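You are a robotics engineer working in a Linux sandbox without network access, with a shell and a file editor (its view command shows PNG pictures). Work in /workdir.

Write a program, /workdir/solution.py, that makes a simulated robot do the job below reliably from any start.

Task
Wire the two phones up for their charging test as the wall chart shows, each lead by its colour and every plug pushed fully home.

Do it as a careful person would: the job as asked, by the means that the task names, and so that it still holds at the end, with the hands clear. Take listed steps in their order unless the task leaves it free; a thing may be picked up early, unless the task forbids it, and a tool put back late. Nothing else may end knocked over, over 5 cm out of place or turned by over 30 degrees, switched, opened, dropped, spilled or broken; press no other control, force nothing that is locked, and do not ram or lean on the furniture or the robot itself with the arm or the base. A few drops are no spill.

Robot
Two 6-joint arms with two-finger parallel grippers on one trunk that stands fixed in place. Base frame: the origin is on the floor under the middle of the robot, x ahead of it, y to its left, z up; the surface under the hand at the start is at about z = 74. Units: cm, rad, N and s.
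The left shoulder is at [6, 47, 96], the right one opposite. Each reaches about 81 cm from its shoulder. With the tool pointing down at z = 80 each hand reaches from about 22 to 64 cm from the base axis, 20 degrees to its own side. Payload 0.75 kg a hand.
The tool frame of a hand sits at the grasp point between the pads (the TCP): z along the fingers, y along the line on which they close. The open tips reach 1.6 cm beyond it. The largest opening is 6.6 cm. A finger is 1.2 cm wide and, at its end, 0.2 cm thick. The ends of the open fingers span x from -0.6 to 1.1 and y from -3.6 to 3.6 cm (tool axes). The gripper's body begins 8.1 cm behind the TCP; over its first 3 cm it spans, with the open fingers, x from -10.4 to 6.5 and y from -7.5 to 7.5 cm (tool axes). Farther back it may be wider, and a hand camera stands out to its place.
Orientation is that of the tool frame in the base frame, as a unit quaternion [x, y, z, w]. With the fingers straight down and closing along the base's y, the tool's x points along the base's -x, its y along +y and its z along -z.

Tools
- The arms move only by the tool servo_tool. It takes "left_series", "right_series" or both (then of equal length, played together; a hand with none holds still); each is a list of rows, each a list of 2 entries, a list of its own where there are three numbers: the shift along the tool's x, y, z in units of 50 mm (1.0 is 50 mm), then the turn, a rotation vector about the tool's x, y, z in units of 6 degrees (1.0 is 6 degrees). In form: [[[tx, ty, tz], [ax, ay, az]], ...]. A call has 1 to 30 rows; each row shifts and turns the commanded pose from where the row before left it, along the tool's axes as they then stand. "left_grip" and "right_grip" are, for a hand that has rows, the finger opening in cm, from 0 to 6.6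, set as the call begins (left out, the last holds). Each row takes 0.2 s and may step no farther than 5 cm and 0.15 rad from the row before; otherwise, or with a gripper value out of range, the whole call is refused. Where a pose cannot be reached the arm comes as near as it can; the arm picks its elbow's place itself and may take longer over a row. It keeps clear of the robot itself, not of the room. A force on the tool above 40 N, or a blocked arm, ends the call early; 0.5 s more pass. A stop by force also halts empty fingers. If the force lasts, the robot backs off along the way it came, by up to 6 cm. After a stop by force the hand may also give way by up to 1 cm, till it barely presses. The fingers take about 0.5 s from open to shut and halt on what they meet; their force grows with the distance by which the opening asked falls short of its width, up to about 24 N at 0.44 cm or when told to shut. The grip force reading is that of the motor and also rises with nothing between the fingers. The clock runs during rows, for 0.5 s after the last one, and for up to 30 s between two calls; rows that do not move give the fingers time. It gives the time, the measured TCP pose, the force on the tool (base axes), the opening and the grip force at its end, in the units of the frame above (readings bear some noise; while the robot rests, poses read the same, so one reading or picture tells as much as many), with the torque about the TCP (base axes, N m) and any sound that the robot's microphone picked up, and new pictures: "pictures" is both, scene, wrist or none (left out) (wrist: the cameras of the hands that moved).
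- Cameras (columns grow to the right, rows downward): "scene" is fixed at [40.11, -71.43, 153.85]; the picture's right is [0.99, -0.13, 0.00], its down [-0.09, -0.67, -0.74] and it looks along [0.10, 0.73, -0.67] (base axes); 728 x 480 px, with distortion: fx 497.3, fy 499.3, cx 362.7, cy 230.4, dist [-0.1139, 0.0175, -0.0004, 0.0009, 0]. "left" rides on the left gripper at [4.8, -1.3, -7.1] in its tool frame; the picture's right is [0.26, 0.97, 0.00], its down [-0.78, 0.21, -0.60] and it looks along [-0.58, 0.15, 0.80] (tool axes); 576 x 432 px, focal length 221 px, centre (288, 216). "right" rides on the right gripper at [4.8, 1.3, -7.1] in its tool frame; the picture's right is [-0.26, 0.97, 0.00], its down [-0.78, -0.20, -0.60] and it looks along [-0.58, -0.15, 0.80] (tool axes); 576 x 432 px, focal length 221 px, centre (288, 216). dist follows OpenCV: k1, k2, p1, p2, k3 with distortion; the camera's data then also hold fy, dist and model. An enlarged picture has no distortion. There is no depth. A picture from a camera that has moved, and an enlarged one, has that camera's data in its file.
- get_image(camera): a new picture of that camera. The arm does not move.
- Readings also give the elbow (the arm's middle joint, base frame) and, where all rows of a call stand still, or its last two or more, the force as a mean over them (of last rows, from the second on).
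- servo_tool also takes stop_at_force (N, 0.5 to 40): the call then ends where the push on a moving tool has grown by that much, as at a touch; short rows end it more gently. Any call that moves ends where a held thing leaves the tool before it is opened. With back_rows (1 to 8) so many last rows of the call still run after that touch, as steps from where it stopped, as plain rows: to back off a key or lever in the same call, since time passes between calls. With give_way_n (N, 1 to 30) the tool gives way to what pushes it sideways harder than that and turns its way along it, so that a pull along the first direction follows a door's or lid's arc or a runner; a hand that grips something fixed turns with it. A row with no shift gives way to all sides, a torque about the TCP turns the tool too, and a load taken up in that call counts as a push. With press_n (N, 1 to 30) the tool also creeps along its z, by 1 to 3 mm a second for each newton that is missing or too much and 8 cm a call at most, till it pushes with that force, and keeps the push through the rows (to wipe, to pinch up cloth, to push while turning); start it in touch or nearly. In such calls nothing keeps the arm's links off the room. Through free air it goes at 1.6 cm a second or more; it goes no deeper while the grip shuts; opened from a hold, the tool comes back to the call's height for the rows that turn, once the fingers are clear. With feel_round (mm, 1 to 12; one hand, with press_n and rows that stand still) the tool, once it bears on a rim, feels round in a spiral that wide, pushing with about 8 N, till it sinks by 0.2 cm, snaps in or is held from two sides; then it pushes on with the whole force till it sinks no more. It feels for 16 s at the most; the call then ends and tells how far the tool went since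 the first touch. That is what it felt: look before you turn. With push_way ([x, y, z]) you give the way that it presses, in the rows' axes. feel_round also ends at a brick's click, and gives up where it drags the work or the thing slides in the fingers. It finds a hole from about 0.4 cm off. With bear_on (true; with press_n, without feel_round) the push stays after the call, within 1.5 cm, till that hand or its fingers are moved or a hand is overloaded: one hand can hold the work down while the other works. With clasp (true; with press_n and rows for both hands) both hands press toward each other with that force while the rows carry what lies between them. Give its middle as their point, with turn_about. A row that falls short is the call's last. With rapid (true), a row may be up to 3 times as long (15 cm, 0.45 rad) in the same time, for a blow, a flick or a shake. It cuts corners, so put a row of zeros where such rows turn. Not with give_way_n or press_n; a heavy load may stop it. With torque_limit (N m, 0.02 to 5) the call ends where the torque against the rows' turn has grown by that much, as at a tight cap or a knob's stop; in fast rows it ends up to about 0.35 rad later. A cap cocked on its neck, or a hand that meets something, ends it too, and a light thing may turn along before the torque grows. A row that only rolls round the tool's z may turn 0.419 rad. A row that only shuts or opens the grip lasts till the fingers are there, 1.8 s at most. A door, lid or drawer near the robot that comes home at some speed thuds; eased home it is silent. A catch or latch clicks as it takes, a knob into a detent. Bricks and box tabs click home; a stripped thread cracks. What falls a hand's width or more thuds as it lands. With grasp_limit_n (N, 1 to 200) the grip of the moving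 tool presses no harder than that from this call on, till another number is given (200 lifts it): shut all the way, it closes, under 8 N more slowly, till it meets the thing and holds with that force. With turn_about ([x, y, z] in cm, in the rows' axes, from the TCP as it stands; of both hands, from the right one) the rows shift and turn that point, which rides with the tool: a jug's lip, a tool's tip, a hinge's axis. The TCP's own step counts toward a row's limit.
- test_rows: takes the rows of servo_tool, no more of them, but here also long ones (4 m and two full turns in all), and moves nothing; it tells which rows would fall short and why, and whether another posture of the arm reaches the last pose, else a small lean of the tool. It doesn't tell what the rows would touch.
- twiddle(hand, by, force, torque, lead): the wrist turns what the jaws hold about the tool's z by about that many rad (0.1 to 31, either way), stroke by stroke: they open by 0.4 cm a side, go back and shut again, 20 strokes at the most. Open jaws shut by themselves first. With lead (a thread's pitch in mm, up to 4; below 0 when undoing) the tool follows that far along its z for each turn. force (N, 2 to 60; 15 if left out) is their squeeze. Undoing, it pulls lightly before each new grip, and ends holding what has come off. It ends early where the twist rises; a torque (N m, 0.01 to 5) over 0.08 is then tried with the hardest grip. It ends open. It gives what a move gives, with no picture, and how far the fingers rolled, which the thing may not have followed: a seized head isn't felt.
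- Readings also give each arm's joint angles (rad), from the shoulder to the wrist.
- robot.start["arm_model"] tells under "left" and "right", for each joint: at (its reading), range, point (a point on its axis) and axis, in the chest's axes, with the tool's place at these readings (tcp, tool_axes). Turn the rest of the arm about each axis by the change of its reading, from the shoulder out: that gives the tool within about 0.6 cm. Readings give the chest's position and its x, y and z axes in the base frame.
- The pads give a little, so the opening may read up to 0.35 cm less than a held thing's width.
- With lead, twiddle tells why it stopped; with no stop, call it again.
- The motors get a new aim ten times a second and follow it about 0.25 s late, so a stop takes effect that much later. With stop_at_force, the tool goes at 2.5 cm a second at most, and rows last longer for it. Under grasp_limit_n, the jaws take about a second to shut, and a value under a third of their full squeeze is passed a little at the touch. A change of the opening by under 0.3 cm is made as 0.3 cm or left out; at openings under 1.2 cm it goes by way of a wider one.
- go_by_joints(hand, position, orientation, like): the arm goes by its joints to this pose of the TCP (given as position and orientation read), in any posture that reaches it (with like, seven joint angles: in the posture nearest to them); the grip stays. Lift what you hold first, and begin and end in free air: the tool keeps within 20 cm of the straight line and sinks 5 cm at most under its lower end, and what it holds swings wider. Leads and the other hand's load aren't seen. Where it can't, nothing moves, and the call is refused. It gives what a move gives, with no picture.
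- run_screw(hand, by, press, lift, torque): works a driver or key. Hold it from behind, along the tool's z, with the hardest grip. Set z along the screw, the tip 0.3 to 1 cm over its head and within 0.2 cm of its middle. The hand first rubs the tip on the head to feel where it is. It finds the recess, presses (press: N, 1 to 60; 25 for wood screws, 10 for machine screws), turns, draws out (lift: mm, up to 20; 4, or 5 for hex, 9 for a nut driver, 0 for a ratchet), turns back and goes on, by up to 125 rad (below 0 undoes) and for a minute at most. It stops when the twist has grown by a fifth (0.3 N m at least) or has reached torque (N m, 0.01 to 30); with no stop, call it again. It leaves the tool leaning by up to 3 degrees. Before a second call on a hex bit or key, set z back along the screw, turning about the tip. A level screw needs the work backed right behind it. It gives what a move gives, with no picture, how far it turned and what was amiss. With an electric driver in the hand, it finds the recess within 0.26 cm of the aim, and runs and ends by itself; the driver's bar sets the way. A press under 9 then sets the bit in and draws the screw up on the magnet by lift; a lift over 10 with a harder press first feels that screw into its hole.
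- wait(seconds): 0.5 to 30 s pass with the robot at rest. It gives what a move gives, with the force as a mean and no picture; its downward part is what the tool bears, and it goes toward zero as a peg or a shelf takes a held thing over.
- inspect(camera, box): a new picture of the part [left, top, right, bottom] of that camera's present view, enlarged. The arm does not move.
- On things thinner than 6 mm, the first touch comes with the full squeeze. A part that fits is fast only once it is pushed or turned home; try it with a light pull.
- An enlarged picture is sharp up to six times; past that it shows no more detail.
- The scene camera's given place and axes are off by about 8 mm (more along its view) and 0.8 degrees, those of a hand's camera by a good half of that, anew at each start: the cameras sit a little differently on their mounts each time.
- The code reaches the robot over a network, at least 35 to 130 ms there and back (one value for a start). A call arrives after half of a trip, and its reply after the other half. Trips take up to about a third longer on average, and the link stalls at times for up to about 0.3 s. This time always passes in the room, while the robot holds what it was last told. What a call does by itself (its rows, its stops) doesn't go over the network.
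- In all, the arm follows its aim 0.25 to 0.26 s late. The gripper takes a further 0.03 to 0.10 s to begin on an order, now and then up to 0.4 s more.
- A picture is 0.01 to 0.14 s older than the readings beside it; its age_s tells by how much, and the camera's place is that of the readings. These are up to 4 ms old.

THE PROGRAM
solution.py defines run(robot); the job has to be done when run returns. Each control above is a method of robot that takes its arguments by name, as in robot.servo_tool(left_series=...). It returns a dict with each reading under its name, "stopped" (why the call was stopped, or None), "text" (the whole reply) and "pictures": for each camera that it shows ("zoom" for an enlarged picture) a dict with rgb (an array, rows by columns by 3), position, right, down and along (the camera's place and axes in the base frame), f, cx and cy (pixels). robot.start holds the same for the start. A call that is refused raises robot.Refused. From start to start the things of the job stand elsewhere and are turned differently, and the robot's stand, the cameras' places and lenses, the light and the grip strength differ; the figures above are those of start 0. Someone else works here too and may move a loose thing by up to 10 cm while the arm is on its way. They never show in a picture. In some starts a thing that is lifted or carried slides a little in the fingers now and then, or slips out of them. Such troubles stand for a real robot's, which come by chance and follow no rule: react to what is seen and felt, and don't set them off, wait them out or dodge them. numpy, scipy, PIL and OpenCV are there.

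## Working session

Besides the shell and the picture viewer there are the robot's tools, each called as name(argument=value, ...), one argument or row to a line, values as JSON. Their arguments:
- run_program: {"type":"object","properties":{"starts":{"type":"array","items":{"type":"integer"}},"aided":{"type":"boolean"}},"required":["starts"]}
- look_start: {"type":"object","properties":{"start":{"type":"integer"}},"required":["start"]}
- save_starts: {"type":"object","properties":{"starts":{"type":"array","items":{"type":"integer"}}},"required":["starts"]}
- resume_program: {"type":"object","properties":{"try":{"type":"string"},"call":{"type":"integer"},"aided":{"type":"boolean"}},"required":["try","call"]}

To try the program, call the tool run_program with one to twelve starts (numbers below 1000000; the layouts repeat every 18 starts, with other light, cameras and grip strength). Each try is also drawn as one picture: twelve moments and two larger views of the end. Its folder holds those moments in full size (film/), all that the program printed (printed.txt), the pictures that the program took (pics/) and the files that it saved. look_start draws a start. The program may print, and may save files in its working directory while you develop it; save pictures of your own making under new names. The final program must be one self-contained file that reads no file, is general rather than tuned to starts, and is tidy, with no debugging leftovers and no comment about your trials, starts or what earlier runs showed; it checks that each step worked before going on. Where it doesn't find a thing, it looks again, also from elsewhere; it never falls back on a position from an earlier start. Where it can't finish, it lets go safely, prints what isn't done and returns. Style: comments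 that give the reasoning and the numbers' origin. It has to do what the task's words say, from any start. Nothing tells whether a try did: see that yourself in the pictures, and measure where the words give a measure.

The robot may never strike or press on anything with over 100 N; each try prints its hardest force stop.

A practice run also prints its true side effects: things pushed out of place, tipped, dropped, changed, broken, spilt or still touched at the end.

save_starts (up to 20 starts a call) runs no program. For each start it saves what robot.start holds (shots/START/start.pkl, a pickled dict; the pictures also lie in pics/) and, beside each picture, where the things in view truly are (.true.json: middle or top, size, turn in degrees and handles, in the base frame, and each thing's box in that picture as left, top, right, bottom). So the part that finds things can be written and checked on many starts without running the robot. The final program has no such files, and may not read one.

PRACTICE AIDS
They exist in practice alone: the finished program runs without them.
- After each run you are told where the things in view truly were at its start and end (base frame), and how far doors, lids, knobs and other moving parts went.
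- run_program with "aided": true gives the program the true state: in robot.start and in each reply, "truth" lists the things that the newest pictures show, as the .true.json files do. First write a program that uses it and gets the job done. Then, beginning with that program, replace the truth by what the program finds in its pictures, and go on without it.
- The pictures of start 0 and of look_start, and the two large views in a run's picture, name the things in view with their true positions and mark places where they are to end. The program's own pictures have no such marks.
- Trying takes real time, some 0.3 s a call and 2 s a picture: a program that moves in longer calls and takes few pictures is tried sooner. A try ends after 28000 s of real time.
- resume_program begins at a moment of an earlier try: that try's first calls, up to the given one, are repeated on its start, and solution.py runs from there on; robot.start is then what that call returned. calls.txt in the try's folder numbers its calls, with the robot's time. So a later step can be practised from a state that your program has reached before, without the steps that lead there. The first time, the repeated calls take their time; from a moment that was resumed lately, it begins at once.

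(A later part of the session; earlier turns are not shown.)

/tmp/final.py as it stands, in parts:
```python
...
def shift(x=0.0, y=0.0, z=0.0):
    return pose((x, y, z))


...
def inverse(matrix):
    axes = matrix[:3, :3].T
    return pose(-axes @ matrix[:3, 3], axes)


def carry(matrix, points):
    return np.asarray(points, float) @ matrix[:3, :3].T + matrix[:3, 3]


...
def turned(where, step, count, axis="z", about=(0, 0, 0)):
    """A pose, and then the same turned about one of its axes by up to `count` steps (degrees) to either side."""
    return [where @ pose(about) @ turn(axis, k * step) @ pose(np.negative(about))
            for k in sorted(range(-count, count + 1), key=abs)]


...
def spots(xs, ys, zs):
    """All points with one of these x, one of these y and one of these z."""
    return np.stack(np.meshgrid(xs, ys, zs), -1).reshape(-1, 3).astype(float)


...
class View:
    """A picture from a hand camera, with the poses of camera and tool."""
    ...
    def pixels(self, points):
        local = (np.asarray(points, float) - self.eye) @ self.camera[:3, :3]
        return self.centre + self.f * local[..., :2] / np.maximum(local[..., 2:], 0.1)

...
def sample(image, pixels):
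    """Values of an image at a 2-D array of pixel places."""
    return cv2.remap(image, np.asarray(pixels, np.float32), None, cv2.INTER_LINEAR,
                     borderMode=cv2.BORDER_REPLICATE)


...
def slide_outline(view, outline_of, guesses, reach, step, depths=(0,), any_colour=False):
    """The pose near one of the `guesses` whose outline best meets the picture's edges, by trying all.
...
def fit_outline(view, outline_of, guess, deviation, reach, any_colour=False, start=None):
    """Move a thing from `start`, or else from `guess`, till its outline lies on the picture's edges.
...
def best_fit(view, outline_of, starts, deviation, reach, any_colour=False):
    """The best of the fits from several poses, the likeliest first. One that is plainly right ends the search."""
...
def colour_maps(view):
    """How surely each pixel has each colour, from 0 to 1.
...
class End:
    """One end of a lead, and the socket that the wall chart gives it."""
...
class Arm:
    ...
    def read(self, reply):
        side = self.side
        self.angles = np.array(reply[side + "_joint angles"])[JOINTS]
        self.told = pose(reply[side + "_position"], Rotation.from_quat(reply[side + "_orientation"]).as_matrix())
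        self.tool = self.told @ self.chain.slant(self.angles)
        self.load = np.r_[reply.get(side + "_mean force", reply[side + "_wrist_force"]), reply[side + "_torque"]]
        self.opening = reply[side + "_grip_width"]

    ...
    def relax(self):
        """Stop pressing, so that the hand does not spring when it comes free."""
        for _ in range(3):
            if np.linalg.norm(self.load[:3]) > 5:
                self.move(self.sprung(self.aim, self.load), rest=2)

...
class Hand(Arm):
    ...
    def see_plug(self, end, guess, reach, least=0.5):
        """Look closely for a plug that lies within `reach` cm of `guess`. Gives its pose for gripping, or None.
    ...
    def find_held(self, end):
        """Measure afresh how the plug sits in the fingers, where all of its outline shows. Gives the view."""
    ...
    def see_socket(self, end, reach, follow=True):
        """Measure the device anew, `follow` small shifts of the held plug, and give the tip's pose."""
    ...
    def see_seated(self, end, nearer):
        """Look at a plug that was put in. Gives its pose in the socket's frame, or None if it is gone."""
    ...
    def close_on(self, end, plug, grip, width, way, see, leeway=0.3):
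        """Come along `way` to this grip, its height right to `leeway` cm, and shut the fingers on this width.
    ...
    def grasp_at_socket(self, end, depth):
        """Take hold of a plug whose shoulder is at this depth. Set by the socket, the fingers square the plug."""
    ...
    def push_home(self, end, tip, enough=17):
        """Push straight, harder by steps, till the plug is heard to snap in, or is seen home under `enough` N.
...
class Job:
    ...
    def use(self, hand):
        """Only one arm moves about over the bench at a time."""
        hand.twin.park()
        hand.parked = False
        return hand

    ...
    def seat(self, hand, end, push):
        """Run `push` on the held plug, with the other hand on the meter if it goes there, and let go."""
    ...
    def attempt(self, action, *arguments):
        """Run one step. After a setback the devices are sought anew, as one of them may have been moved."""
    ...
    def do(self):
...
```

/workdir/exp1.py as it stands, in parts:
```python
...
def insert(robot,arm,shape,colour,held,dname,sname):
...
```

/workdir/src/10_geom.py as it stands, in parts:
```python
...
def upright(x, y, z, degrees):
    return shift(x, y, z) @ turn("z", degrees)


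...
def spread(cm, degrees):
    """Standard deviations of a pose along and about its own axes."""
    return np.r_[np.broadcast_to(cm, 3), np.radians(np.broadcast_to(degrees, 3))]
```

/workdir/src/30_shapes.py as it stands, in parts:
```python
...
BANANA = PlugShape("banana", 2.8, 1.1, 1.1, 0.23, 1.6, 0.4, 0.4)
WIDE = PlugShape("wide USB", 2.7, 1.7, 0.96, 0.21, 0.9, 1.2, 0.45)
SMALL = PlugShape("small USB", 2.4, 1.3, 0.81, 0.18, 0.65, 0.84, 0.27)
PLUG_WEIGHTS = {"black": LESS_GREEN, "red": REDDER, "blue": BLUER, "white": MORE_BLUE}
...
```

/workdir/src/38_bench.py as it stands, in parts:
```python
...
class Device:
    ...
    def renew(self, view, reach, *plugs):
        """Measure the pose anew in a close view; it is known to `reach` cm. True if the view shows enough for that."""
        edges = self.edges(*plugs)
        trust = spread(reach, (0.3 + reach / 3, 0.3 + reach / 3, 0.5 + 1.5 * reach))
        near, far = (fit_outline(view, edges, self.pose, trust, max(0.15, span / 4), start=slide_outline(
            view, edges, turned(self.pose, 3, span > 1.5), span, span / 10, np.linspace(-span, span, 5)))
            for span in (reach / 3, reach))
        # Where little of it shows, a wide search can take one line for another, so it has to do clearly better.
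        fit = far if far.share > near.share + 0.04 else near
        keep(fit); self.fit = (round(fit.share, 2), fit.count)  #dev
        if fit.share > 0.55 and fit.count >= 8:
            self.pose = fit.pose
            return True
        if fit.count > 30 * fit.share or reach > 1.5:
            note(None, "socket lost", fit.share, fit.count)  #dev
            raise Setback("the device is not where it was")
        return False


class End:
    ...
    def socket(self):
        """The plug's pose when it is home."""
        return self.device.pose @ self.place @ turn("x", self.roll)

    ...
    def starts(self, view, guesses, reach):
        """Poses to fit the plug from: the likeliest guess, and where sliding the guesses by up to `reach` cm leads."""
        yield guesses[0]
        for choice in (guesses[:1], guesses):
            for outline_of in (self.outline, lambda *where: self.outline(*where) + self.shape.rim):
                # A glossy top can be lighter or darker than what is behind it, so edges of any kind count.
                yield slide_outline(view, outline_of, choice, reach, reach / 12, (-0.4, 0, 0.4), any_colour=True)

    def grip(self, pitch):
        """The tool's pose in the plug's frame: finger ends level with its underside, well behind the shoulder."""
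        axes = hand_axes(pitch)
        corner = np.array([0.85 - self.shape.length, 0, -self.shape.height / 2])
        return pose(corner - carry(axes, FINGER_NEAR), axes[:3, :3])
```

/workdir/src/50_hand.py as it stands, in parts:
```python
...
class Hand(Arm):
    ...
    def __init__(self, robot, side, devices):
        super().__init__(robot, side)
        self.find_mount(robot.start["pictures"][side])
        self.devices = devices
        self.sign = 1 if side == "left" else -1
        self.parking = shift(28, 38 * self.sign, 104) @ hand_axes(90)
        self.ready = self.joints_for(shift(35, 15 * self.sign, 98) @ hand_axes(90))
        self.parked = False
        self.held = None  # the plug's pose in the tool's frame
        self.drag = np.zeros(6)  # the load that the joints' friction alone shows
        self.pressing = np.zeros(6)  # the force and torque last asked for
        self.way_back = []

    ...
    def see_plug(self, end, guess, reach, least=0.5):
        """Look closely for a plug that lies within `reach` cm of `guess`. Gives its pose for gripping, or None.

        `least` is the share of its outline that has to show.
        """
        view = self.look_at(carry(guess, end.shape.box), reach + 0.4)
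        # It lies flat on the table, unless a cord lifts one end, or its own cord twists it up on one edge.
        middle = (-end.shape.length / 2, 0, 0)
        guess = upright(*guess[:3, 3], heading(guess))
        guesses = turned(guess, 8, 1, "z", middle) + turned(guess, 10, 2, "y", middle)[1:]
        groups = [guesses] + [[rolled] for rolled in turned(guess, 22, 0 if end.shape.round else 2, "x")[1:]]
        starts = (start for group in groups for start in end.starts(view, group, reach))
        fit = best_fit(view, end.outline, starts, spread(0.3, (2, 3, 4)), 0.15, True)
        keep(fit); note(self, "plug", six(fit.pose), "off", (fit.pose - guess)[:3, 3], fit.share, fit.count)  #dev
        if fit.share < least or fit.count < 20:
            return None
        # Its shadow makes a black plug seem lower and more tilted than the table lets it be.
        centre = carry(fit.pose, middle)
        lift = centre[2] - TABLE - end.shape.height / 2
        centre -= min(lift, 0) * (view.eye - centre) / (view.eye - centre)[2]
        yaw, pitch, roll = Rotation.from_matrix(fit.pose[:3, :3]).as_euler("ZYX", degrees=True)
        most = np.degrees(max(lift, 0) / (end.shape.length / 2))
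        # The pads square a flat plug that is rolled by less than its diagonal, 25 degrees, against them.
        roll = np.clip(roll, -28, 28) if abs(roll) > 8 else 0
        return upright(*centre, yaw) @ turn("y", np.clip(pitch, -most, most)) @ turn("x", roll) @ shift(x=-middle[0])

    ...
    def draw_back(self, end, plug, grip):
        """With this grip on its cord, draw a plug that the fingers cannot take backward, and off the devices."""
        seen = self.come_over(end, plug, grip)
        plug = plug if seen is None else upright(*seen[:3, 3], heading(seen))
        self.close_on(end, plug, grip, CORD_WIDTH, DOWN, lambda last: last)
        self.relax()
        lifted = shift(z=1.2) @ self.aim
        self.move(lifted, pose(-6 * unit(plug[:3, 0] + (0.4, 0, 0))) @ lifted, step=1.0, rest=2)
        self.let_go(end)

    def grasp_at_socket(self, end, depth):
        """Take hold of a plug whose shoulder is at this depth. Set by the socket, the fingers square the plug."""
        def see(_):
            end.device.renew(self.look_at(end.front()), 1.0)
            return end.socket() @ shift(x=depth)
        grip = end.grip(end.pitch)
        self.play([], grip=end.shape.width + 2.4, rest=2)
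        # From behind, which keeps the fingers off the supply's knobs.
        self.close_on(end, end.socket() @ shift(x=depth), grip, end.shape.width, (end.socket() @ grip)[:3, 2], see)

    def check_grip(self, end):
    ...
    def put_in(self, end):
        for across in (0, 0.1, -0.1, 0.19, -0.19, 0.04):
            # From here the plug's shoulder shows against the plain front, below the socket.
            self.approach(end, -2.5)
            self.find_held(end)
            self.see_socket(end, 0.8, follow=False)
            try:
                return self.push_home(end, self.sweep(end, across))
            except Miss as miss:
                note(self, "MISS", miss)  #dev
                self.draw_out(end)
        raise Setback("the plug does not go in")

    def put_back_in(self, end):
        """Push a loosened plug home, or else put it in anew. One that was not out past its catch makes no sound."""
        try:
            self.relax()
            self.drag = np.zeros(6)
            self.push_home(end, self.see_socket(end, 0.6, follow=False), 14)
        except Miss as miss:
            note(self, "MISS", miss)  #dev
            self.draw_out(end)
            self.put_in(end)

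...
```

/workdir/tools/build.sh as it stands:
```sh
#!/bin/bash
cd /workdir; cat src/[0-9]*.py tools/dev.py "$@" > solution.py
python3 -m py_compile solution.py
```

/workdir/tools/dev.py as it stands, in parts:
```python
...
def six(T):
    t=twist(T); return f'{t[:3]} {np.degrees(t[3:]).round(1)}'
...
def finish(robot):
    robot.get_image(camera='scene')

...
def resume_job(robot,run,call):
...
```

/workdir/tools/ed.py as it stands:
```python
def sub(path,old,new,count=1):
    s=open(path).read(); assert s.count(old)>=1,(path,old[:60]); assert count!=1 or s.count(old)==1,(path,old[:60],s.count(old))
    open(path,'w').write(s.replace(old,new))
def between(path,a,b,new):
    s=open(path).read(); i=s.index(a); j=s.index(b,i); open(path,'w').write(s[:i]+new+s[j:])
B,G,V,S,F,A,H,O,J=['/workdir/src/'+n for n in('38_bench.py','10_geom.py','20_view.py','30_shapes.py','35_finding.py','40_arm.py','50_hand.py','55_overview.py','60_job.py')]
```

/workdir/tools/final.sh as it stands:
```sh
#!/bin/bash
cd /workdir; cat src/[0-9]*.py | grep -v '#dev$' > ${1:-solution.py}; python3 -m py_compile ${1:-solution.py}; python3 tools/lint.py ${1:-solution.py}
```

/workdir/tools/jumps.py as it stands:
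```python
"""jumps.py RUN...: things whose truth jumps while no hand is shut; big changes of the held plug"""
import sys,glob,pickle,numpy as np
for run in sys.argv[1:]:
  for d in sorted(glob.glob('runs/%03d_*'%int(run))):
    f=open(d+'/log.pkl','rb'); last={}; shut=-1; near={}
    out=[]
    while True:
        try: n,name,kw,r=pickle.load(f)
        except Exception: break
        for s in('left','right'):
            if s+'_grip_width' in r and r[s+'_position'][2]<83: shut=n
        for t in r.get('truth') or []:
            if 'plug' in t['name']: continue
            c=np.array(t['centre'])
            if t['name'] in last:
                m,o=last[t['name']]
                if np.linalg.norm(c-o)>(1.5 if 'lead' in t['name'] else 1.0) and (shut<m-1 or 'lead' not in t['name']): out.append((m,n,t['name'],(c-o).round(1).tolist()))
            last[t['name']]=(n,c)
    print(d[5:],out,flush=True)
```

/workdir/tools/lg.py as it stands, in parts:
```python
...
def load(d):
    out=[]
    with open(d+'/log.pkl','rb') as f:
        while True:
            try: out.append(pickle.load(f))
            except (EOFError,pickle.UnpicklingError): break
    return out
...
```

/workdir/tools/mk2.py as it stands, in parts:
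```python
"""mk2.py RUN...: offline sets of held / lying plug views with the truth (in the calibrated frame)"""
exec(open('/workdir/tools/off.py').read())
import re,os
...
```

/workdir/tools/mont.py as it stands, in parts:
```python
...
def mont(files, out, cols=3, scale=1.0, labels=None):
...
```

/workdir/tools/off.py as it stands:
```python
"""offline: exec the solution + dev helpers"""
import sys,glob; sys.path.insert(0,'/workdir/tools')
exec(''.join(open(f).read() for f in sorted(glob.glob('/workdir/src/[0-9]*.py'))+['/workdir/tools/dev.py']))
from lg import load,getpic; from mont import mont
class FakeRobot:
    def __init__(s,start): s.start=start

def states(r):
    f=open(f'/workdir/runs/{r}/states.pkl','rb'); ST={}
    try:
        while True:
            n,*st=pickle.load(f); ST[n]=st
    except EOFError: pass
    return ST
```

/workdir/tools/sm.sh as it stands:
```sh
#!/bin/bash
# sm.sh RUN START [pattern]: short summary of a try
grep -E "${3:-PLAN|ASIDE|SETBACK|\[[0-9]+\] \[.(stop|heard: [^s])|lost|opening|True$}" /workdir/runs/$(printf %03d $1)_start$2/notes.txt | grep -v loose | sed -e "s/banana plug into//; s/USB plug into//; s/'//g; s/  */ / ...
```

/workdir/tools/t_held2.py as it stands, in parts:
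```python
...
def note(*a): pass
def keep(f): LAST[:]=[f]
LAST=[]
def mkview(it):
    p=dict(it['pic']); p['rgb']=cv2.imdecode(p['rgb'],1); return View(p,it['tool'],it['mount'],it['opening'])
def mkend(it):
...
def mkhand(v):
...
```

```bash
cd /workdir && cat > /tmp/e.py <<'EOF'
exec(open('tools/ed.py').read())
between(B, "        near, far = (fit_outline", "        # Where little of it shows", """
        def search(span):
            guesses = turned(self.pose, 3, span > 1.5)
            start = slide_outline(view, edges, guesses, span, span / 10, np.linspace(-span, span, 5))
            return fit_outline(view, edges, self.pose, trust, max(0.15, span / 4), start=start)
        near, far = search(reach / 3), search(reach)
""")
sub(H, """        self.close_on(end, end.socket() @ shift(x=depth), grip, end.shape.width, (end.socket() @ grip)[:3, 2], see)
""", """        way = (end.socket() @ grip)[:3, 2]
        plug = self.close_on(end, end.socket() @ shift(x=depth), grip, end.shape.width, way, see)
        self.relax()
        # Here it is the hand that gives way as the fingers shut.
        self.held = inverse(self.tool) @ plug
""")
sub(H, """            self.relax()
            self.drag = np.zeros(6)
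            self.push_home(""", """            self.drag = np.zeros(6)
            self.find_held(end)
            self.push_home(""")
sub(H, "for across in (0, 0.1, -0.1, 0.19, -0.19, 0.04):", "for across in (0, 0.1, -0.1, 0.19, -0.19):")
sub(H, "self.see_socket(end, 0.8, follow=False)", "self.see_socket(end, 0.6, follow=False)")
EOF
python3 /tmp/e.py; cat > /tmp/exp.py <<'EOF'
def run(robot):
    robot,job=resume_job(robot,'036_start47',500)
    def redo(end):
        job.end,hand=end,job.use(end.hand)
        seen=hand.see_seated(end,0)
        hand.grasp_at_socket(end,seen[0,3]-0.1); end.home=False; job.seat(hand,end,hand.put_back_in)
    for k in (5,7,4,6,0,3,1,2): job.attempt(redo,job.ends[k])
    job.do(); finish(robot)
EOF
bash tools/build.sh /tmp/exp.py
```

```text
(no output)
```

resume_program(
  try="036_start47",
  call=500,
  aided=true,
)

```text
start 47: the program ran to its end; ended at 1207 s after 316 calls; force stops 0; side effects: none; picture: runs/038_start47/film.png
truly, at the start (base frame, cm): red lead middle [32.4, 0.4, 74.3]; red banana plug middle [43.8, 5.5, 74.5], turned -85.0 degrees; red banana plug middle [44.5, -2.5, 74.5], turned -85.0 degrees; black lead middle [31.1, 18.5, 74.3]; black banana plug middle [42.4, 23.7, 74.5], turned -84.0 degrees; black banana plug middle [43.2, 15.7, 74.5], turned -84.0 degrees; blue lead middle [30.5, -18.1, 74.2]; blue wide usb plug middle [37.2, -8.1, 74.5], turned -53.0 degrees; blue small usb plug middle [42.0, -14.5, 74.4], turned -53.0 degrees; white lead middle [31.0, -29.6, 74.2]; white wide usb plug middle [42.4, -25.6, 74.5], turned -90.0 degrees; white small usb plug middle [42.4, -33.6, 74.4], turned -90.0 degrees; charge meter middle [57.5, -0.8, 78.8], turned -87.0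 degrees; bench supply middle [60.6, 22.0, 81.5], turned -70.0 degrees
truly, at the end (base frame, cm): red lead middle [39.2, 7.8, 76.3]; red banana plug middle [51.7, 15.5, 78.0], turned -69.0 degrees; red banana plug middle [49.4, 1.7, 78.0], turned -87.0 degrees; black lead middle [38.1, 12.6, 76.0]; black banana plug middle [49.6, 21.1, 78.0], turned -69.0 degrees; black banana plug middle [49.1, 6.2, 78.0], turned -87.0 degrees; blue lead middle [41.0, -20.2, 76.0]; blue wide usb plug middle [49.7, -8.8, 78.0], turned -86.0 degrees; blue small usb plug middle [52.6, -30.0, 78.0], turned -90.0 degrees; white lead middle [40.1, -12.4, 76.0]; white wide usb plug middle [49.4, -4.1, 78.0], turned -86.0 degrees; white small usb plug middle [52.5, -19.0, 78.0], turned -89.0 degrees; bench supply middle [60.6, 22.0, 81.5], turned -70.0 degrees
```

```bash
cd /workdir && bash tools/sm.sh 38 47 'SEATED|push|held|MISS|SETBACK|heard|stop|lost|opening' | cut -c1-120
```

```text
5 R SEATED blue small holder blue phone [-0.06 0.01 0.02] [-0.3 0.4 -0.3] 0.93 53 (0.98, 59)
14 R held change [ 0.3 -0.07 0.1 ] [-0.2 -2.7 -0.5] 0.9 35 1.17
17 R push 7 [ 0.85 -0.07 0.12] [-6.71 -0.49 0.21] slid -0.02
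19 R push 10 [ 0.85 -0.03 0.13] [-10.68 0.06 1.74] slid 0.01
21 R push 11.5 [ 0.84 -0.03 0.15] [-12.21 -0.25 1.14] slid 0.02
23 R push 13 [ 0.83 -0.02 0.17] [-13.38 -0.91 1.31] slid 0.03
25 R push 14 [ 0.83 -0.02 0.17] [-15.02 -0.6 2.83] slid 0.04
32 R SEATED white small holder white phone [-0.06 -0.01 0.02] [ 0.8 0.5 -0.1] 1.0 58 (0.94, 60)
40 R held change [0.27 0.02 0.08] [-0.4 -1.8 -1. ] 0.88 49 1.2
43 R push 7 [0.75 0.05 0.05] [-6.31 0.15 0.1 ] slid -0.0
45 R push 10 [0.78 0.06 0.05] [-9.03 -1.09 0.64] slid 0.01
47 R push 11.5 [0.81 0.03 0.04] [-13.72 -1.35 1.69] slid 0.0
49 R push 13 [0.8 0.08 0.04] [-11.58 2.4 2.05] slid 0.02
51 R push 14 [0.81 0.1 0.04] [-14.16 -0.25 2.01] slid 0.01
58 R SEATED blue wide meter OUT B [0.01 0. 0.05] [-0.3 -4.9 0.8] 1.0 95 (1.0, 71)
71 R held change [-0.01 0.08 0.18] [-0.5 -3. 0.3] 0.93 66 1.59
74 R push 7 [0.83 0.08 0.21] [-5.83 1.39 2. ] slid 0.01
76 R push 10 [0.83 0.11 0.22] [-10.15 0.14 0.48] slid 0.02
78 R push 11.5 [0.8 0.09 0.19] [-12.24 -1.18 0.4 ] slid 0.02
80 R push 13 [0.82 0.09 0.19] [-14.21 -0.26 2.93] slid 0.02
82 R push 14 [0.79 0.1 0.17] [-12.95 1.3 3.22] slid 0.04
84 R push 15 [0.84 0.08 0.19] [-18.54 -3.6 0.83] slid 0.02
96 R SEATED white wide meter OUT A [-0.08 0.03 0.1 ] [-0.2 -3. 0.4] 1.0 90 (1.0, 108)
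109 R held change [0.1 0.09 0.13] [-1. -2.9 -0.2] 0.94 51 1.59
112 R push 7 [0.78 0.07 0.22] [-6.36 1.6 2.93] slid 0.03
114 R push 10 [0.81 0.11 0.19] [-8.6 1.16 0.2 ] slid 0.01
116 R push 11.5 [0.81 0.1 0.22] [-11.94 0.11 2.48] slid -0.0
118 R push 13 [0.81 0.08 0.19] [-13.34 -0.02 2.79] slid 0.01
120 R push 14 [0.81 0.09 0.2 ] [-15.32 -1.74 2.01] slid 0.01
122 R push 15 [0.81 0.1 0.2 ] [-14.22 0.92 1.94] slid 0.01
124 R push 16 [0.78 0.11 0.19] [-14.52 0.13 1.32] slid 0.03
126 R push 17 [0.78 0.1 0.22] [-16.61 1.44 0.74] slid 0.03
128 R push 18.5 [0.78 0.09 0.19] [-18.01 0.38 1.65] slid 0.03
130 R push 20 [0.78 0.08 0.23] [-19.46 0.42 2.05] slid 0.04
132 R push 22 [0.76 0.09 0.23] [-23.1 -0.98 1.91] slid 0.05
132 R MISS the plug does not go in
 [134] [heard: pop]
145 R push 7 [0.21 0.08 0.19] [-5.23 3.01 2.19] slid 0.03
147 R push 10 [0.28 0.03 0.19] [-9.07 2.31 0.95] slid 0.03
149 R push 11.5 [0.32 0.06 0.19] [-9.83 0.98 0.86] slid 0.03
151 R push 13 [0.58 0.06 0.24] [-7.65 2.27 -1.81] slid 0.04
 [152] [heard: snap]
152 R push 14 [0.58 0.06 0.24] [-9.36 4.37 -0.51] True
164 L SEATED red meter PLUS [-0.02 -0.01 -0.01] [-0.3 -0.5 -0.4] 0.88 51 (0.99, 142)
177 L held change [ 0.13 -0.06 0.06] [-0.4 -1.5 0.2] 1.0 48 0.99
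180 L push 7 [ 1.62 -0. 0.07] [-8.33 2.28 1.96] slid 0.03
182 L push 10 [ 1.64 -0.02 0.04] [-10.3 -0.11 1.69] slid 0.03
184 L push 11.5 [ 1.67 -0.02 0.05] [-9.88 -3.43 0.58] slid 0.03
186 L push 13 [ 1.68 -0. 0.02] [-13.21 1.3 1.65] slid 0.04
188 L push 14 [1.68 0. 0.03] [-15.58 0.54 2.39] slid 0.05
198 L SEATED black meter MINUS [-0.02 0.04 -0.01] [ 2.3 -0.1 0.9] 0.91 52 (0.97, 110)
211 L held change [0.13 0.05 0.02] [-0.4 -1.3 1.4] 0.89 24 0.99
214 L push 7 [1.56 0.14 0.07] [-7.04 0.39 2.33] slid 0.0
216 L push 10 [1.53 0.14 0.09] [-9.15 -0.67 1.11] slid 0.02
218 L push 11.5 [1.54 0.14 0.09] [-13.42 2.45 2.33] slid 0.03
220 L push 13 [1.56 0.17 0.08] [-13.28 -0.07 2.97] slid 0.03
222 L push 14 [1.59 0.15 0.05] [-14.51 0.37 2.61] slid 0.02
232 L SEATED red supply PLUS [ 0.06 -0. -0.01] [ 0.2 -0. -0.3] 0.98 56 (1.0, 99)
240 L held change [ 0.14 0.02 -0.02] [-0.8 0.3 0.4] 0.98 49 0.99
243 L push 7 [ 1.73 0.05 -0.03] [-7.54 2.78 1.64] slid 0.02
245 L push 10 [ 1.74 0.05 -0.02] [-9.57 -0.57 1.16] slid 0.02
247 L push 11.5 [ 1.76 0.05 -0.04] [-12.67 2.02 2.86] slid 0.03
249 L push 13 [ 1.78 0.08 -0.05] [-13.1 0.8 2.96] slid 0.03
251 L push 14 [ 1.79 0.08 -0.09] [-13.56 -1.01 1.78] slid 0.03
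258 L SEATED black supply MINUS [ 0.05 -0.01 -0.01] [-0.2 -0.1 -0. ] 0.89 51 (0.99, 91)
266 L held change [ 0.13 -0.04 -0.01] [-0.6 0.2 0.8] 0.97 29 0.99
269 L push 7 [1.64 0.04 0.03] [-8.29 2.73 3.19] slid 0.0
271 L push 10 [1.63 0.06 0.05] [-9.79 -2.3 0.93] slid 0.01
273 L push 11.5 [1.6 0.08 0.04] [-11.62 2.01 1.74] slid 0.04
275 L push 13 [1.61 0.08 0.06] [-13.53 2.27 2.56] slid -0.01
277 L push 14 [1.55 0.1 0.07] [-13.62 -1.74 3.19] slid 0.04
284 L SEATED red meter PLUS [-0.04 0.03 -0.01] [ 2.1 -0.2 0.5] 0.98 57 (0.98, 143)
288 L SEATED black meter MINUS [-0.05 0.01 -0.01] [-1.4 -0.1 0.3] 0.98 62 (0.97, 110)
292 L SEATED red supply PLUS [ 0.06 -0. -0.01] [ 0.2 -0. 0. ] 0.95 54 (1.0, 96)
296 L SEATED black supply MINUS [ 0.04 -0.01 -0.01] [ 1. -0.1 0.6] 0.85 50 (0.99, 97)
301 R SEATED blue small holder blue phone [-0.08 0.02 0.01] [ 0.4 0.2 -0.6] 0.93 53 (0.98, 60)
305 R SEATED white small holder white phone [-0.02 0.02 0.01] [-0.1 0.1 -0. ] 1.0 59 (0.94, 60)
309 R SEATED blue wide meter OUT B [0.02 0.03 0.04] [-0.2 -4.8 0.8] 0.99 93 (1.0, 69)
313 R SEATED white wide meter OUT A [-0.09 0.02 0.11] [ 1.1 -2.6 0.3] 1.0 89 (1.0, 105)
```

```bash
cd /workdir && python3 tools/mk2.py $(cd runs; ls -d 036_* 035_*) > /dev/null; cat > /tmp/t5.py <<'EOF'
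exec(open('/workdir/tools/off.py').read())
SH={'banana':BANANA,'wide':WIDE,'small':SMALL}; R={}
for fn in sorted(glob.glob('sets/03[3-6]_*.pkl')):
    last=-9
    for i in pickle.load(open(fn,'rb')):
        if i['kind']!='lying': continue
        if 'take' in i['txt']: continue
        pic=dict(i['pic']); pic['rgb']=cv2.imdecode(pic['rgb'],1); v=View(pic,i['tool'],i['mount'],i['opening']); sh=SH[i['end'][1]]
        p=carry(i['fit'],spots(np.linspace(0.25-sh.length,-0.3,12),np.linspace(-.3,.3,7)*sh.width,sh.height/2))
        M=colour_maps(v); s={c:float(sample(M[c],v.pixels(p)[None]).mean()) for c in('red','blue','white','black')}
        R.setdefault(i['end'][0],[]).append((list(s.values()),fn[5:-4],i['n']))
for k,(c,X) in enumerate(R.items()):
    a=np.array([x[0] for x in X]); j=['red','blue','white','black'].index(c)
    print(c,len(a),'own pct',np.percentile(a[:,j],[0,1,5,25,50]),'others max',a.max(0),[(x[1],x[2],np.round(x[0],2).tolist()) for x in X if np.argmax(x[0])!=j or x[0][j]<.4][:8])
EOF
python3 /tmp/t5.py
```

```text
blue 116 own pct [0.45 0.65 0.93 1.   1.  ] others max [0.   1.   0.47 0.04] [('034_start205', 423, [0.0, 0.45, 0.47, 0.04])]
black 113 own pct [0.   0.01 0.19 0.83 0.98] others max [1.   0.   0.95 1.  ] [('033_start1', 196, [0.0, 0.0, 0.35, 0.25]), ('033_start15', 114, [0.0, 0.0, 0.51, 0.18]), ('034_start116', 259, [0.0, 0.0, 0.36, 0.16]), ('034_start117', 162, [0.0, 0.0, 0.27, 0.3]), ('034_start121', 239, [0.0, 0.0, 0.19, 0.39]), ('035_start1', 192, [0.0, 0.0, 0.3, 0.34]), ('035_start117', 166, [0.0, 0.0, 0.26, 0.26]), ('035_start15', 132, [0.0, 0.0, 0.68, 0.06])]
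red 95 own pct [0.44 0.54 0.91 1.   1.  ] others max [1.   0.   0.53 0.19] [('035_start15', 351, [0.44, 0.0, 0.53, 0.0])]
white 169 own pct [0.47 0.49 0.83 1.   1.  ] others max [0.   0.51 1.   0.06] [('034_start1003', 481, [0.0, 0.51, 0.47, 0.0]), ('034_start1003', 531, [0.0, 0.5, 0.49, 0.01])]
```

```bash
cd /workdir && cat >> /tmp/t5.py <<'EOF'
print([(x[1],x[2],np.round(x[0],2).tolist()) for x in R['black'] if x[0][0]>.1 or x[0][2]>.6])
EOF
python3 /tmp/t5.py | tail -1
```

```text
[('035_start15', 132, [0.0, 0.0, 0.68, 0.06]), ('036_start38', 399, [1.0, 0.0, 0.0, 0.0]), ('036_start47', 212, [0.0, 0.0, 0.95, 0.01])]
```

```bash
cd /workdir && bash tools/sm.sh 36 38 'PLAN|ASIDE|DRAW|OPTIONS|plug \[' | awk '$1>380 && $1<425'; python3 - <<'EOF'
import sys; sys.path.insert(0,'/workdir/tools'); from mont import mont
mont(['runs/036_start38/dbg/0399.jpg','runs/036_start47/dbg/0212.jpg','runs/035_start15/dbg/0132.jpg','runs/035_start15/dbg/0351.jpg'],'view/a.png',4,0.55,['38','47','15','15'])
EOF
```

```text
397 L OPTIONS [(red, meter, 7), (red, supply, 3), (black, meter, 3)]
397 L ASIDE black meter MINUS [40.87 -1.69 74.55] [ 0. 0. -37.8] [38. -5. 74.55] [ 0. 0. -0.5] 72 True
399 L plug [42.47 -3.28 75.18] [ 1.5 2.5 -30.4] off [ 1.6 -1.59 0.63] 0.89 84
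401 L plug [42.77 -3.52 74.8 ] [ 0.2 0.9 -30.2] off [ 0.3 -0.23 -0.38] 0.92 87
403 L plug [42.78 -3.51 74.78] [ -0.1 0.6 -30.2] off [ 0.02 0. -0.02] 0.91 82
405 L plug [42.79 -3.53 74.79] [ -0.3 0.7 -30.2] off [ 0.01 -0.01 0. ] 0.91 83
407 L plug [42.76 -3.52 74.78] [ 0.1 0.9 -30.2] off [-0.03 0.01 -0.01] 0.91 82
409 L plug [42.77 -3.53 74.81] [ 0. 0.6 -30.2] off [ 0. -0.01 0.03] 0.91 83
423 L OPTIONS [(red, meter, 7), (red, supply, 2), (black, meter, 0)]
423 L PLAN black meter MINUS 0.73 left 64 -15 0.86
```

View /workdir/view/a.png

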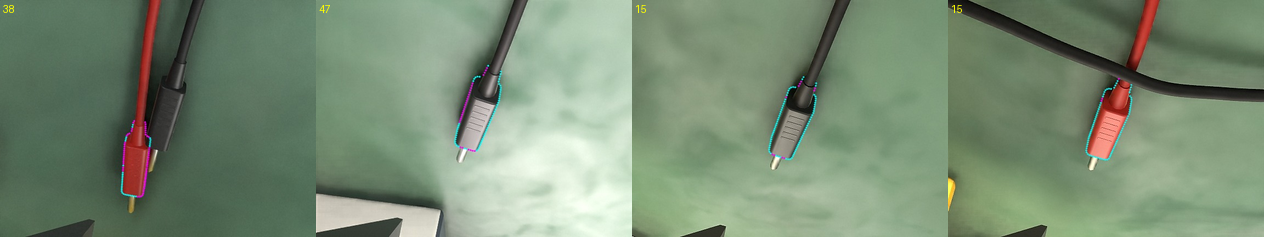

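```bash
cd /workdir && sed -n 1,62p src/20_view.py; sed -n 55,122p src/30_shapes.py; sed -i 's/p=carry(i\[.fit.\],spots(.*$/p=carry(i["fit"],spots(np.linspace(-1.6-sh.length,-0.3,24),(-.1,0,.1),0))/' /tmp/t5.py; python3 /tmp/t5.py; cat tools/t_lying2.py
```

```text
# ---------------------------------------------------------------------------
# Pictures, and fitting a known shape to their edges.
# ---------------------------------------------------------------------------

# Weights on (r, g, b) whose sum is higher inside an outline than outside it.
DARKER = (-0.33, -0.34, -0.33)
BRIGHTER = (0.33, 0.34, 0.33)
LESS_GREEN = (0.0, -1.0, 0.0)
MORE_RED = (1.0, 0.0, 0.0)
REDDER = (0.8, -0.8, 0.0)
BLUER = (-0.7, -0.2, 0.9)
MORE_BLUE = (0.0, 0.0, 1.0)
YELLOWER = (0.6, 0.2, -0.8)


class View:
    """A picture from a hand camera, with the poses of camera and tool."""

    def __init__(self, picture, tool, mount, opening):
        self.rgb = np.asarray(picture["rgb"], np.float32)
        self.f = picture["f"]
        # The given centre counts from the picture's corner, arrays from a pixel's middle.
        self.centre = np.array([picture["cx"], picture["cy"]]) - 0.5
        self.size = np.array(self.rgb.shape[1::-1])
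        self.tool = tool
        self.camera = tool @ mount
        self.eye = self.camera[:3, 3]
        self.opening = opening

    def pixels(self, points):
        local = (np.asarray(points, float) - self.eye) @ self.camera[:3, :3]
        return self.centre + self.f * local[..., :2] / np.maximum(local[..., 2:], 0.1)

    def rays(self, pixels):
        flat = (np.asarray(pixels, float) - self.centre) / self.f
        return np.concatenate([flat, np.ones_like(flat[..., :1])], -1) @ self.camera[:3, :3].T

    def inside(self, pixels, margin=3):
        return np.all((pixels > margin) & (pixels < self.size - 1 - margin), axis=-1)

    def behind(self, points, solid, where, margin=0.0):
        """Which points does a convex solid (its face planes, posed at `where`) hide?"""
        back = inverse(where)
        start = solid[:, :3] @ carry(back, self.eye) + solid[:, 3] - margin
        slope = carry(back, points) @ solid[:, :3].T + solid[:, 3] - margin - start
        with np.errstate(divide="ignore", invalid="ignore"):
            crossing = -start / slope
        enter = np.where(slope < 0, crossing, 0.0).max(-1)
        leave = np.where(slope > 0, crossing, 1.0).min(-1)
        return enter < np.minimum(leave, 1.0)

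    def behind_fingers(self, points, margin=0.08):
        hidden = np.zeros(len(points), bool)
        for side in (-1, 1):
            where = self.tool @ shift(y=side * self.opening / 2)
            for solid in FINGER_SOLIDS[side]:
                hidden |= self.behind(points, solid, where, margin)
        return hidden

    def over_fingers(self, points, margin=0.08):
        """Which points show in the picture where a finger is, before it or behind it?"""
        return self.behind_fingers(self.eye + 40.0 * unit(points - self.eye), margin)
class PlugShape:
    """A plug: a rounded body, a metal tip before it and a sleeve on the cord behind.

    Its frame lies in the middle of the shoulder, which meets the device when
    the plug is home; x points to the tip and y along the body's width.
    """

    SLEEVE = 0.9
    BEVEL = 0.04

    def __init__(self, name, length, width, height, radius, tip, tip_width, tip_height):
        self.name, self.length, self.width, self.height, self.tip = name, length, width, height, tip
        self.round = tip_width == tip_height
        edge = self.BEVEL
        body = [rounded_section(x, width - 2 * less, height - 2 * less, radius - less)
                for x, less in ((0, edge), (-edge, 0), (edge - length, 0), (-length, edge))]
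        metal = [rounded_section(x, tip_width - less, tip_height - less,
                                 0.499 * (tip_width - less) if self.round else 0.01)
                 for x, less in ((0, 0), (tip - 0.2, 0), (tip, 0.45 * tip_height))]
        sleeve = [rounded_section(x, size, size, 0.499 * size)
                  for x, size in ((-length, 0.73), (-length - self.SLEEVE, 0.53))]
        self.corners = {"body": np.vstack(body), "tip": np.vstack(metal), "sleeve": np.vstack(sleeve)}
        self.solids = {part: hull(corners) for part, corners in self.corners.items()}
        # Between the top and the back. It is bevelled, and so it serves to find the plug but not to measure it.
        flat = width / 2 - radius
        self.rim = line((-length, -flat, height / 2), (-length, flat, height / 2), 14, 0.0, "rim")
        self.box = spots((-length - self.SLEEVE, tip), (-width / 2, width / 2), (-height / 2, height / 2))

    def outline(self, view, where, weights):
        """The silhouette of body and sleeve. The metal mirrors its surroundings and is left out."""
        pieces = []
        for part in ("body", "sleeve"):
            corners = self.corners[part]
            pixels = view.pixels(carry(where, corners))
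            ring = cv2.convexHull(pixels.astype(np.float32), returnPoints=False)[::-1, 0]
            if len(ring) < 3:
                continue
            # Points evenly spaced round the silhouette, as the picture shows it.
            ring = np.r_[ring, ring[0]]
            run = np.r_[0, np.cumsum(np.linalg.norm(np.diff(pixels[ring], axis=0), axis=1) + 1e-6)]
            places = np.linspace(0, run[-1], 90 if part == "body" else 36, endpoint=False)
            index = np.searchsorted(run, places, side="right") - 1
            start, end = corners[ring[index]], corners[ring[index + 1]]
            points = start + ((places - run[index]) / np.diff(run)[index])[:, None] * (end - start)
            far = view.eye + 200.0 * unit(carry(where, points) - view.eye)
            other = self.solids["sleeve" if part == "body" else "body"]
            keep = ~view.behind(far, other, where, 0.03) & ~view.behind(far, self.cord(), where)
            keep &= ~view.behind(carry(where, points), self.solids["tip"], where, -0.02)
            names = np.where(points[:, 0] > -0.1, "shoulder", part)
            pieces.append(Outline(points, unit(end - start), weights, names)[keep])
        return sum(pieces, Outline([], (1, 0, 0), weights, "body"))

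    def cord(self):
        """Face planes of the first centimetre of cord behind the sleeve."""
        back, half = self.length + self.SLEEVE, CORD_WIDTH / 2 + 0.01
        return box_solid((-back - 1.0, -half, -half), (-back, half, half))


BANANA = PlugShape("banana", 2.8, 1.1, 1.1, 0.23, 1.6, 0.4, 0.4)
WIDE = PlugShape("wide USB", 2.7, 1.7, 0.96, 0.21, 0.9, 1.2, 0.45)
SMALL = PlugShape("small USB", 2.4, 1.3, 0.81, 0.18, 0.65, 0.84, 0.27)

PLUG_WEIGHTS = {"black": LESS_GREEN, "red": REDDER, "blue": BLUER, "white": MORE_BLUE}

# A device's frame lies on the table under the middle of its front, with x
# pointing into the device and z up. Sockets are given as (y, z) on the front.
SOCKETS = {
    "supply": {"MINUS": (3.0, 4.0), "PLUS": (-3.0, 4.0)},
blue 116 own pct [0.54 0.81 0.94 0.99 1.  ] others max [0.   1.   0.42 0.04] []
black 113 own pct [0.   0.37 0.56 0.79 0.94] others max [1.   0.   0.58 1.  ] [('036_start38', 399, [1.0, 0.0, 0.0, 0.0]), ('036_start47', 212, [0.0, 0.0, 0.58, 0.35])]
red 95 own pct [0.62 0.75 0.97 1.   1.  ] others max [1.   0.   0.24 0.13] []
white 169 own pct [0.39 0.46 0.61 0.97 1.  ] others max [0.   0.59 1.   0.02] [('034_start1003', 503, [0.0, 0.59, 0.39, 0.01]), ('034_start1003', 545, [0.0, 0.51, 0.47, 0.02]), ('034_start1003', 559, [0.0, 0.52, 0.45, 0.02])]
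[('033_start15', 345, [0.12, 0.0, 0.06, 0.78]), ('034_start111', 338, [0.17, 0.0, 0.0, 0.82]), ('036_start38', 399, [1.0, 0.0, 0.0, 0.0]), ('036_start39', 358, [0.16, 0.0, 0.0, 0.84])]
exec(open('/workdir/tools/t_held2.py').read().split("if __name__")[0])
R=[]; rng=np.random.default_rng(0)
for f in sorted(glob.glob('sets/034*.pkl')):
    last=-9
    for it in pickle.load(open(f,'rb')):
        if it['kind']!='lying': continue
        v=mkview(it); e=mkend(it); h=mkhand(v); first=it['n']-last>2; last=it['n']
        if first: guess=upright(*(it['fit'][:3,3]-it['off']),heading(it['fit'])+rng.normal()*2)
        P=h.see_plug(e,guess,2.0 if first else 0.6,0.5 if first else 0.7); fit=LAST[0]; fit.pose=guess if P is None else P; d=(fit.pose-guess)[:3,3]
        guess=fit.pose
        T=it['true']; E=np.r_[carry(inverse(T)@fit.pose,(-1.8,0,0))+(1.8,0,0),err(fit.pose,T,e.shape)[3:]] if T is not None else np.full(5,np.nan)
        R.append((f[9:-4],it['n'],first,e.colour,e.shape.name[:4],fit.share,E,d))
for col,sh in sorted({r[3:5] for r in R}):
    for first in(True,False):
        X=[r for r in R if r[3:5]==(col,sh) and r[2]==first]; E=np.array([r[6] for r in X]); E=E[~np.isnan(E[:,0])]; m=np.median(E,0)
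        print(col,sh,int(first),len(X),'share',np.percentile([r[5] for r in X],[5,50]),'med',m,'p90',np.percentile(np.abs(E-m),90,axis=0))
for r in R:
    if r[5]<.7 or np.abs(r[6][:3]).max()>.6 or np.abs(r[6][3:]).max()>4: print(*r[:5],round(r[5],2),r[6],r[7])
```

```bash
cd /workdir && sed -i "s#sets/034\*.pkl#sets/03[46]*.pkl#" tools/t_lying2.py && (time python3 tools/t_lying2.py) > /tmp/before.txt 2>&1; cat > /tmp/e.py <<'EOF'
exec(open('tools/ed.py').read())
sub(V, """    def pixels(self, points):
""", """    def painted(self, tint, weights):
        \"\"\"The same view in plain grey, but for what has this tint (0 to 1 by pixel), which gets these weights.\"\"\"
        view = copy.copy(self)
        view.rgb = 128 + 100 * tint[..., None] * np.float32(weights)
        return view

    def pixels(self, points):
""")
sub(H, """        starts = (start for group in groups for start in end.starts(view, group, reach))
        fit = best_fit(view, end.outline, starts, spread(0.3, (2, 3, 4)), 0.15, True)
        keep(fit); note(self, "plug", six(fit.pose), "off", (fit.pose - guess)[:3, 3], fit.share, fit.count)  #dev
        if fit.share < least or fit.count < 20:
            return None
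""", """        fit = best_fit(view, end.outline, end.coloured_starts(view, groups, reach), spread(0.3, (2, 3, 4)), 0.15, True)
        if fit: keep(fit); note(self, "plug", six(fit.pose), "off", (fit.pose - guess)[:3, 3], fit.share, fit.count)  #dev
        if fit is None or fit.share < least or fit.count < 20:
            note(self, "no plug")  #dev
            return None
""")
sub(B, """    def grip(self, pitch):
""", """    def coloured_starts(self, view, groups, reach):
        \"\"\"The starts for each group of guesses, less those that lie on a plug of another colour.\"\"\"
        tint = colour_maps(view)[self.colour]
        by_tint = slide_outline(view.painted(tint, PLUG_WEIGHTS[self.colour]), self.outline, groups[0], reach, 0.12)
        # Gloss or a cord across it can hide the colour of two thirds of a plug, from its cord to its shoulder.
        spine = spots(np.linspace(-1.6 - self.shape.length, -0.3, 24), (-0.1, 0, 0.1), 0)
        for start in itertools.chain(*(self.starts(view, group, reach) for group in groups), [by_tint]):
            if sample(tint, view.pixels(carry(start, spine))[None]).mean() > 0.2:
                yield start

    def grip(self, pitch):
""")
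EOF
python3 /tmp/e.py; head -22 src/10_geom.py
```

```text
import cv2
import numpy as np
from scipy.ndimage import gaussian_filter1d
from scipy.optimize import least_squares
from scipy.spatial import ConvexHull
from scipy.spatial.transform import Rotation

# ---------------------------------------------------------------------------
# Poses: 4 x 4 matrices, lengths in cm.
# ---------------------------------------------------------------------------


def pose(position=(0, 0, 0), axes=None):
    matrix = np.eye(4)
    matrix[:3, 3] = position
    if axes is not None:
        matrix[:3, :3] = axes
    return matrix


def shift(x=0.0, y=0.0, z=0.0):
    return pose((x, y, z))
```

```bash
cd /workdir && sed -i '1s/^import cv2/import copy\nimport itertools\n\nimport cv2/' src/10_geom.py && (time python3 tools/t_lying2.py) > /tmp/after.txt 2>&1; head -12 /tmp/after.txt; diff /tmp/before.txt /tmp/after.txt; cat > /tmp/t6.py <<'EOF'
exec(open('/workdir/tools/t_held2.py').read().split("if __name__")[0])
for it in pickle.load(open('sets/036_start38.pkl','rb')):
    if it['n']==399:
        v=mkview(it); e=mkend(it); h=mkhand(v)
        for dx,dy in((0,0),(1,0),(0,1),(-1,-1),(1,-1)):
            P=h.see_plug(e,upright(40.87+dx,-1.69+dy,74.55,-37.8),2.0); print(None if P is None else six(P),LAST[0].share)
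        print(six(it['true']))
EOF
python3 /tmp/t6.py
```

```text
black bana 1 56 share [0.75 0.92] med [-0.11 -0.01 -0.05  0.    0.64] p90 [0.28 0.3  0.11 0.49 0.82]
black bana 0 119 share [0.78 0.91] med [-0.12 -0.03  0.06 -0.22  0.47] p90 [0.26 0.25 0.12 1.26 0.69]
blue smal 1 24 share [0.96 1.  ] med [ 0.21 -0.17 -0.01 -1.37  1.14] p90 [0.21 0.09 0.09 1.28 0.57]
blue smal 0 50 share [0.94 0.98] med [ 0.12 -0.17  0.08 -1.19  1.18] p90 [0.22 0.11 0.08 0.75 0.58]
blue wide 1 40 share [0.88 1.  ] med [ 0.03 -0.15  0.01 -1.35  0.86] p90 [0.21 0.2  0.13 1.09 0.89]
blue wide 0 94 share [0.81 0.99] med [-0.03 -0.11  0.08 -1.02  0.86] p90 [0.2  0.18 0.09 0.83 0.78]
red bana 1 51 share [0.95 0.99] med [-0.03 -0.03  0.07 -0.32  0.58] p90 [0.15 0.19 0.12 0.72 0.61]
red bana 0 110 share [0.96 0.99] med [-0.08 -0.04  0.16  0.1   0.61] p90 [0.19 0.16 0.11 0.45 0.62]
white smal 1 53 share [0.82 1.  ] med [ 0.25 -0.    0.13 -0.67  0.8 ] p90 [0.12 0.17 0.15 0.97 0.55]
white smal 0 102 share [0.78 0.96] med [ 0.25 -0.01  0.11 -0.87  0.86] p90 [0.12 0.14 0.12 0.66 0.61]
white wide 1 35 share [0.97 1.  ] med [ 0.01 -0.2   0.06 -0.95  0.62] p90 [0.2  0.17 0.12 0.84 0.66]
white wide 0 74 share [0.89 0.98] med [ 0.02 -0.16  0.09 -0.69  0.72] p90 [0.19 0.21 0.1  0.56 0.73]
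1,2c1,2
< black bana 1 56 share [0.72 0.9 ] med [-0.12 -0.01 -0.05  0.    0.62] p90 [0.31 0.32 0.12 0.36 0.62]
< black bana 0 119 share [0.78 0.91] med [-0.12 -0.03  0.06 -0.17  0.53] p90 [0.31 0.31 0.14 1.2  0.76]
---
> black bana 1 56 share [0.75 0.92] med [-0.11 -0.01 -0.05  0.    0.64] p90 [0.28 0.3  0.11 0.49 0.82]
> black bana 0 119 share [0.78 0.91] med [-0.12 -0.03  0.06 -0.22  0.47] p90 [0.26 0.25 0.12 1.26 0.69]
19,25d18
< start38 399 True black bana 0.86 [ 2.21 -0.95  0.96  0.17  7.42] [ 1.31 -1.45  1.01]
< start38 401 False black bana 0.94 [ 2.93 -0.91  0.22  1.06  8.38] [ 0.6  -0.4  -0.77]
< start38 403 False black bana 0.91 [ 2.96 -0.91  0.18  0.62  8.35] [ 0.02 -0.02 -0.03]
< start38 405 False black bana 0.91 [ 2.94 -0.88  0.16  0.61  8.34] [ 0.    0.04 -0.02]
< start38 407 False black bana 0.91 [ 2.9  -0.9   0.2   0.87  8.31] [-0.04  0.01  0.03]
< start38 409 False black bana 0.91 [ 2.91 -0.91  0.2   0.66  8.24] [ 0.01 -0.01  0.01]
< start38 425 True black bana 0.45 [ 0.21 -0.23 -0.05 -0.    0.01] [0. 0. 0.]
29,31c22,24
< real	2m17.624s
< user	2m12.302s
< sys	0m9.400s
---
> real	3m12.697s
> user	3m10.030s
> sys	0m8.735s
[40.79 -1.4  74.55] [  0.    0.  -38.4] 0.8282828282828283
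[40.79 -1.42 74.55] [  0.    0.  -39.1] 0.8910891089108911
[40.79 -1.4  74.55] [  0.    0.  -38.4] 0.8181818181818182
[40.79 -1.4  74.55] [  0.    0.  -38.4] 0.8181818181818182
[40.84 -1.43 74.55] [  0.    0.  -38.1] 0.8775510204081632
[40.91 -1.22 74.6 ] [  0.    0.  -38.4]
```

```bash
cd /workdir && bash tools/final.sh /tmp/final.py && bash tools/build.sh && cp -r src old/src_039
```

```text
undefined set()
unused [] []
attrs never read set()
self-attrs undefined set()
long []
```

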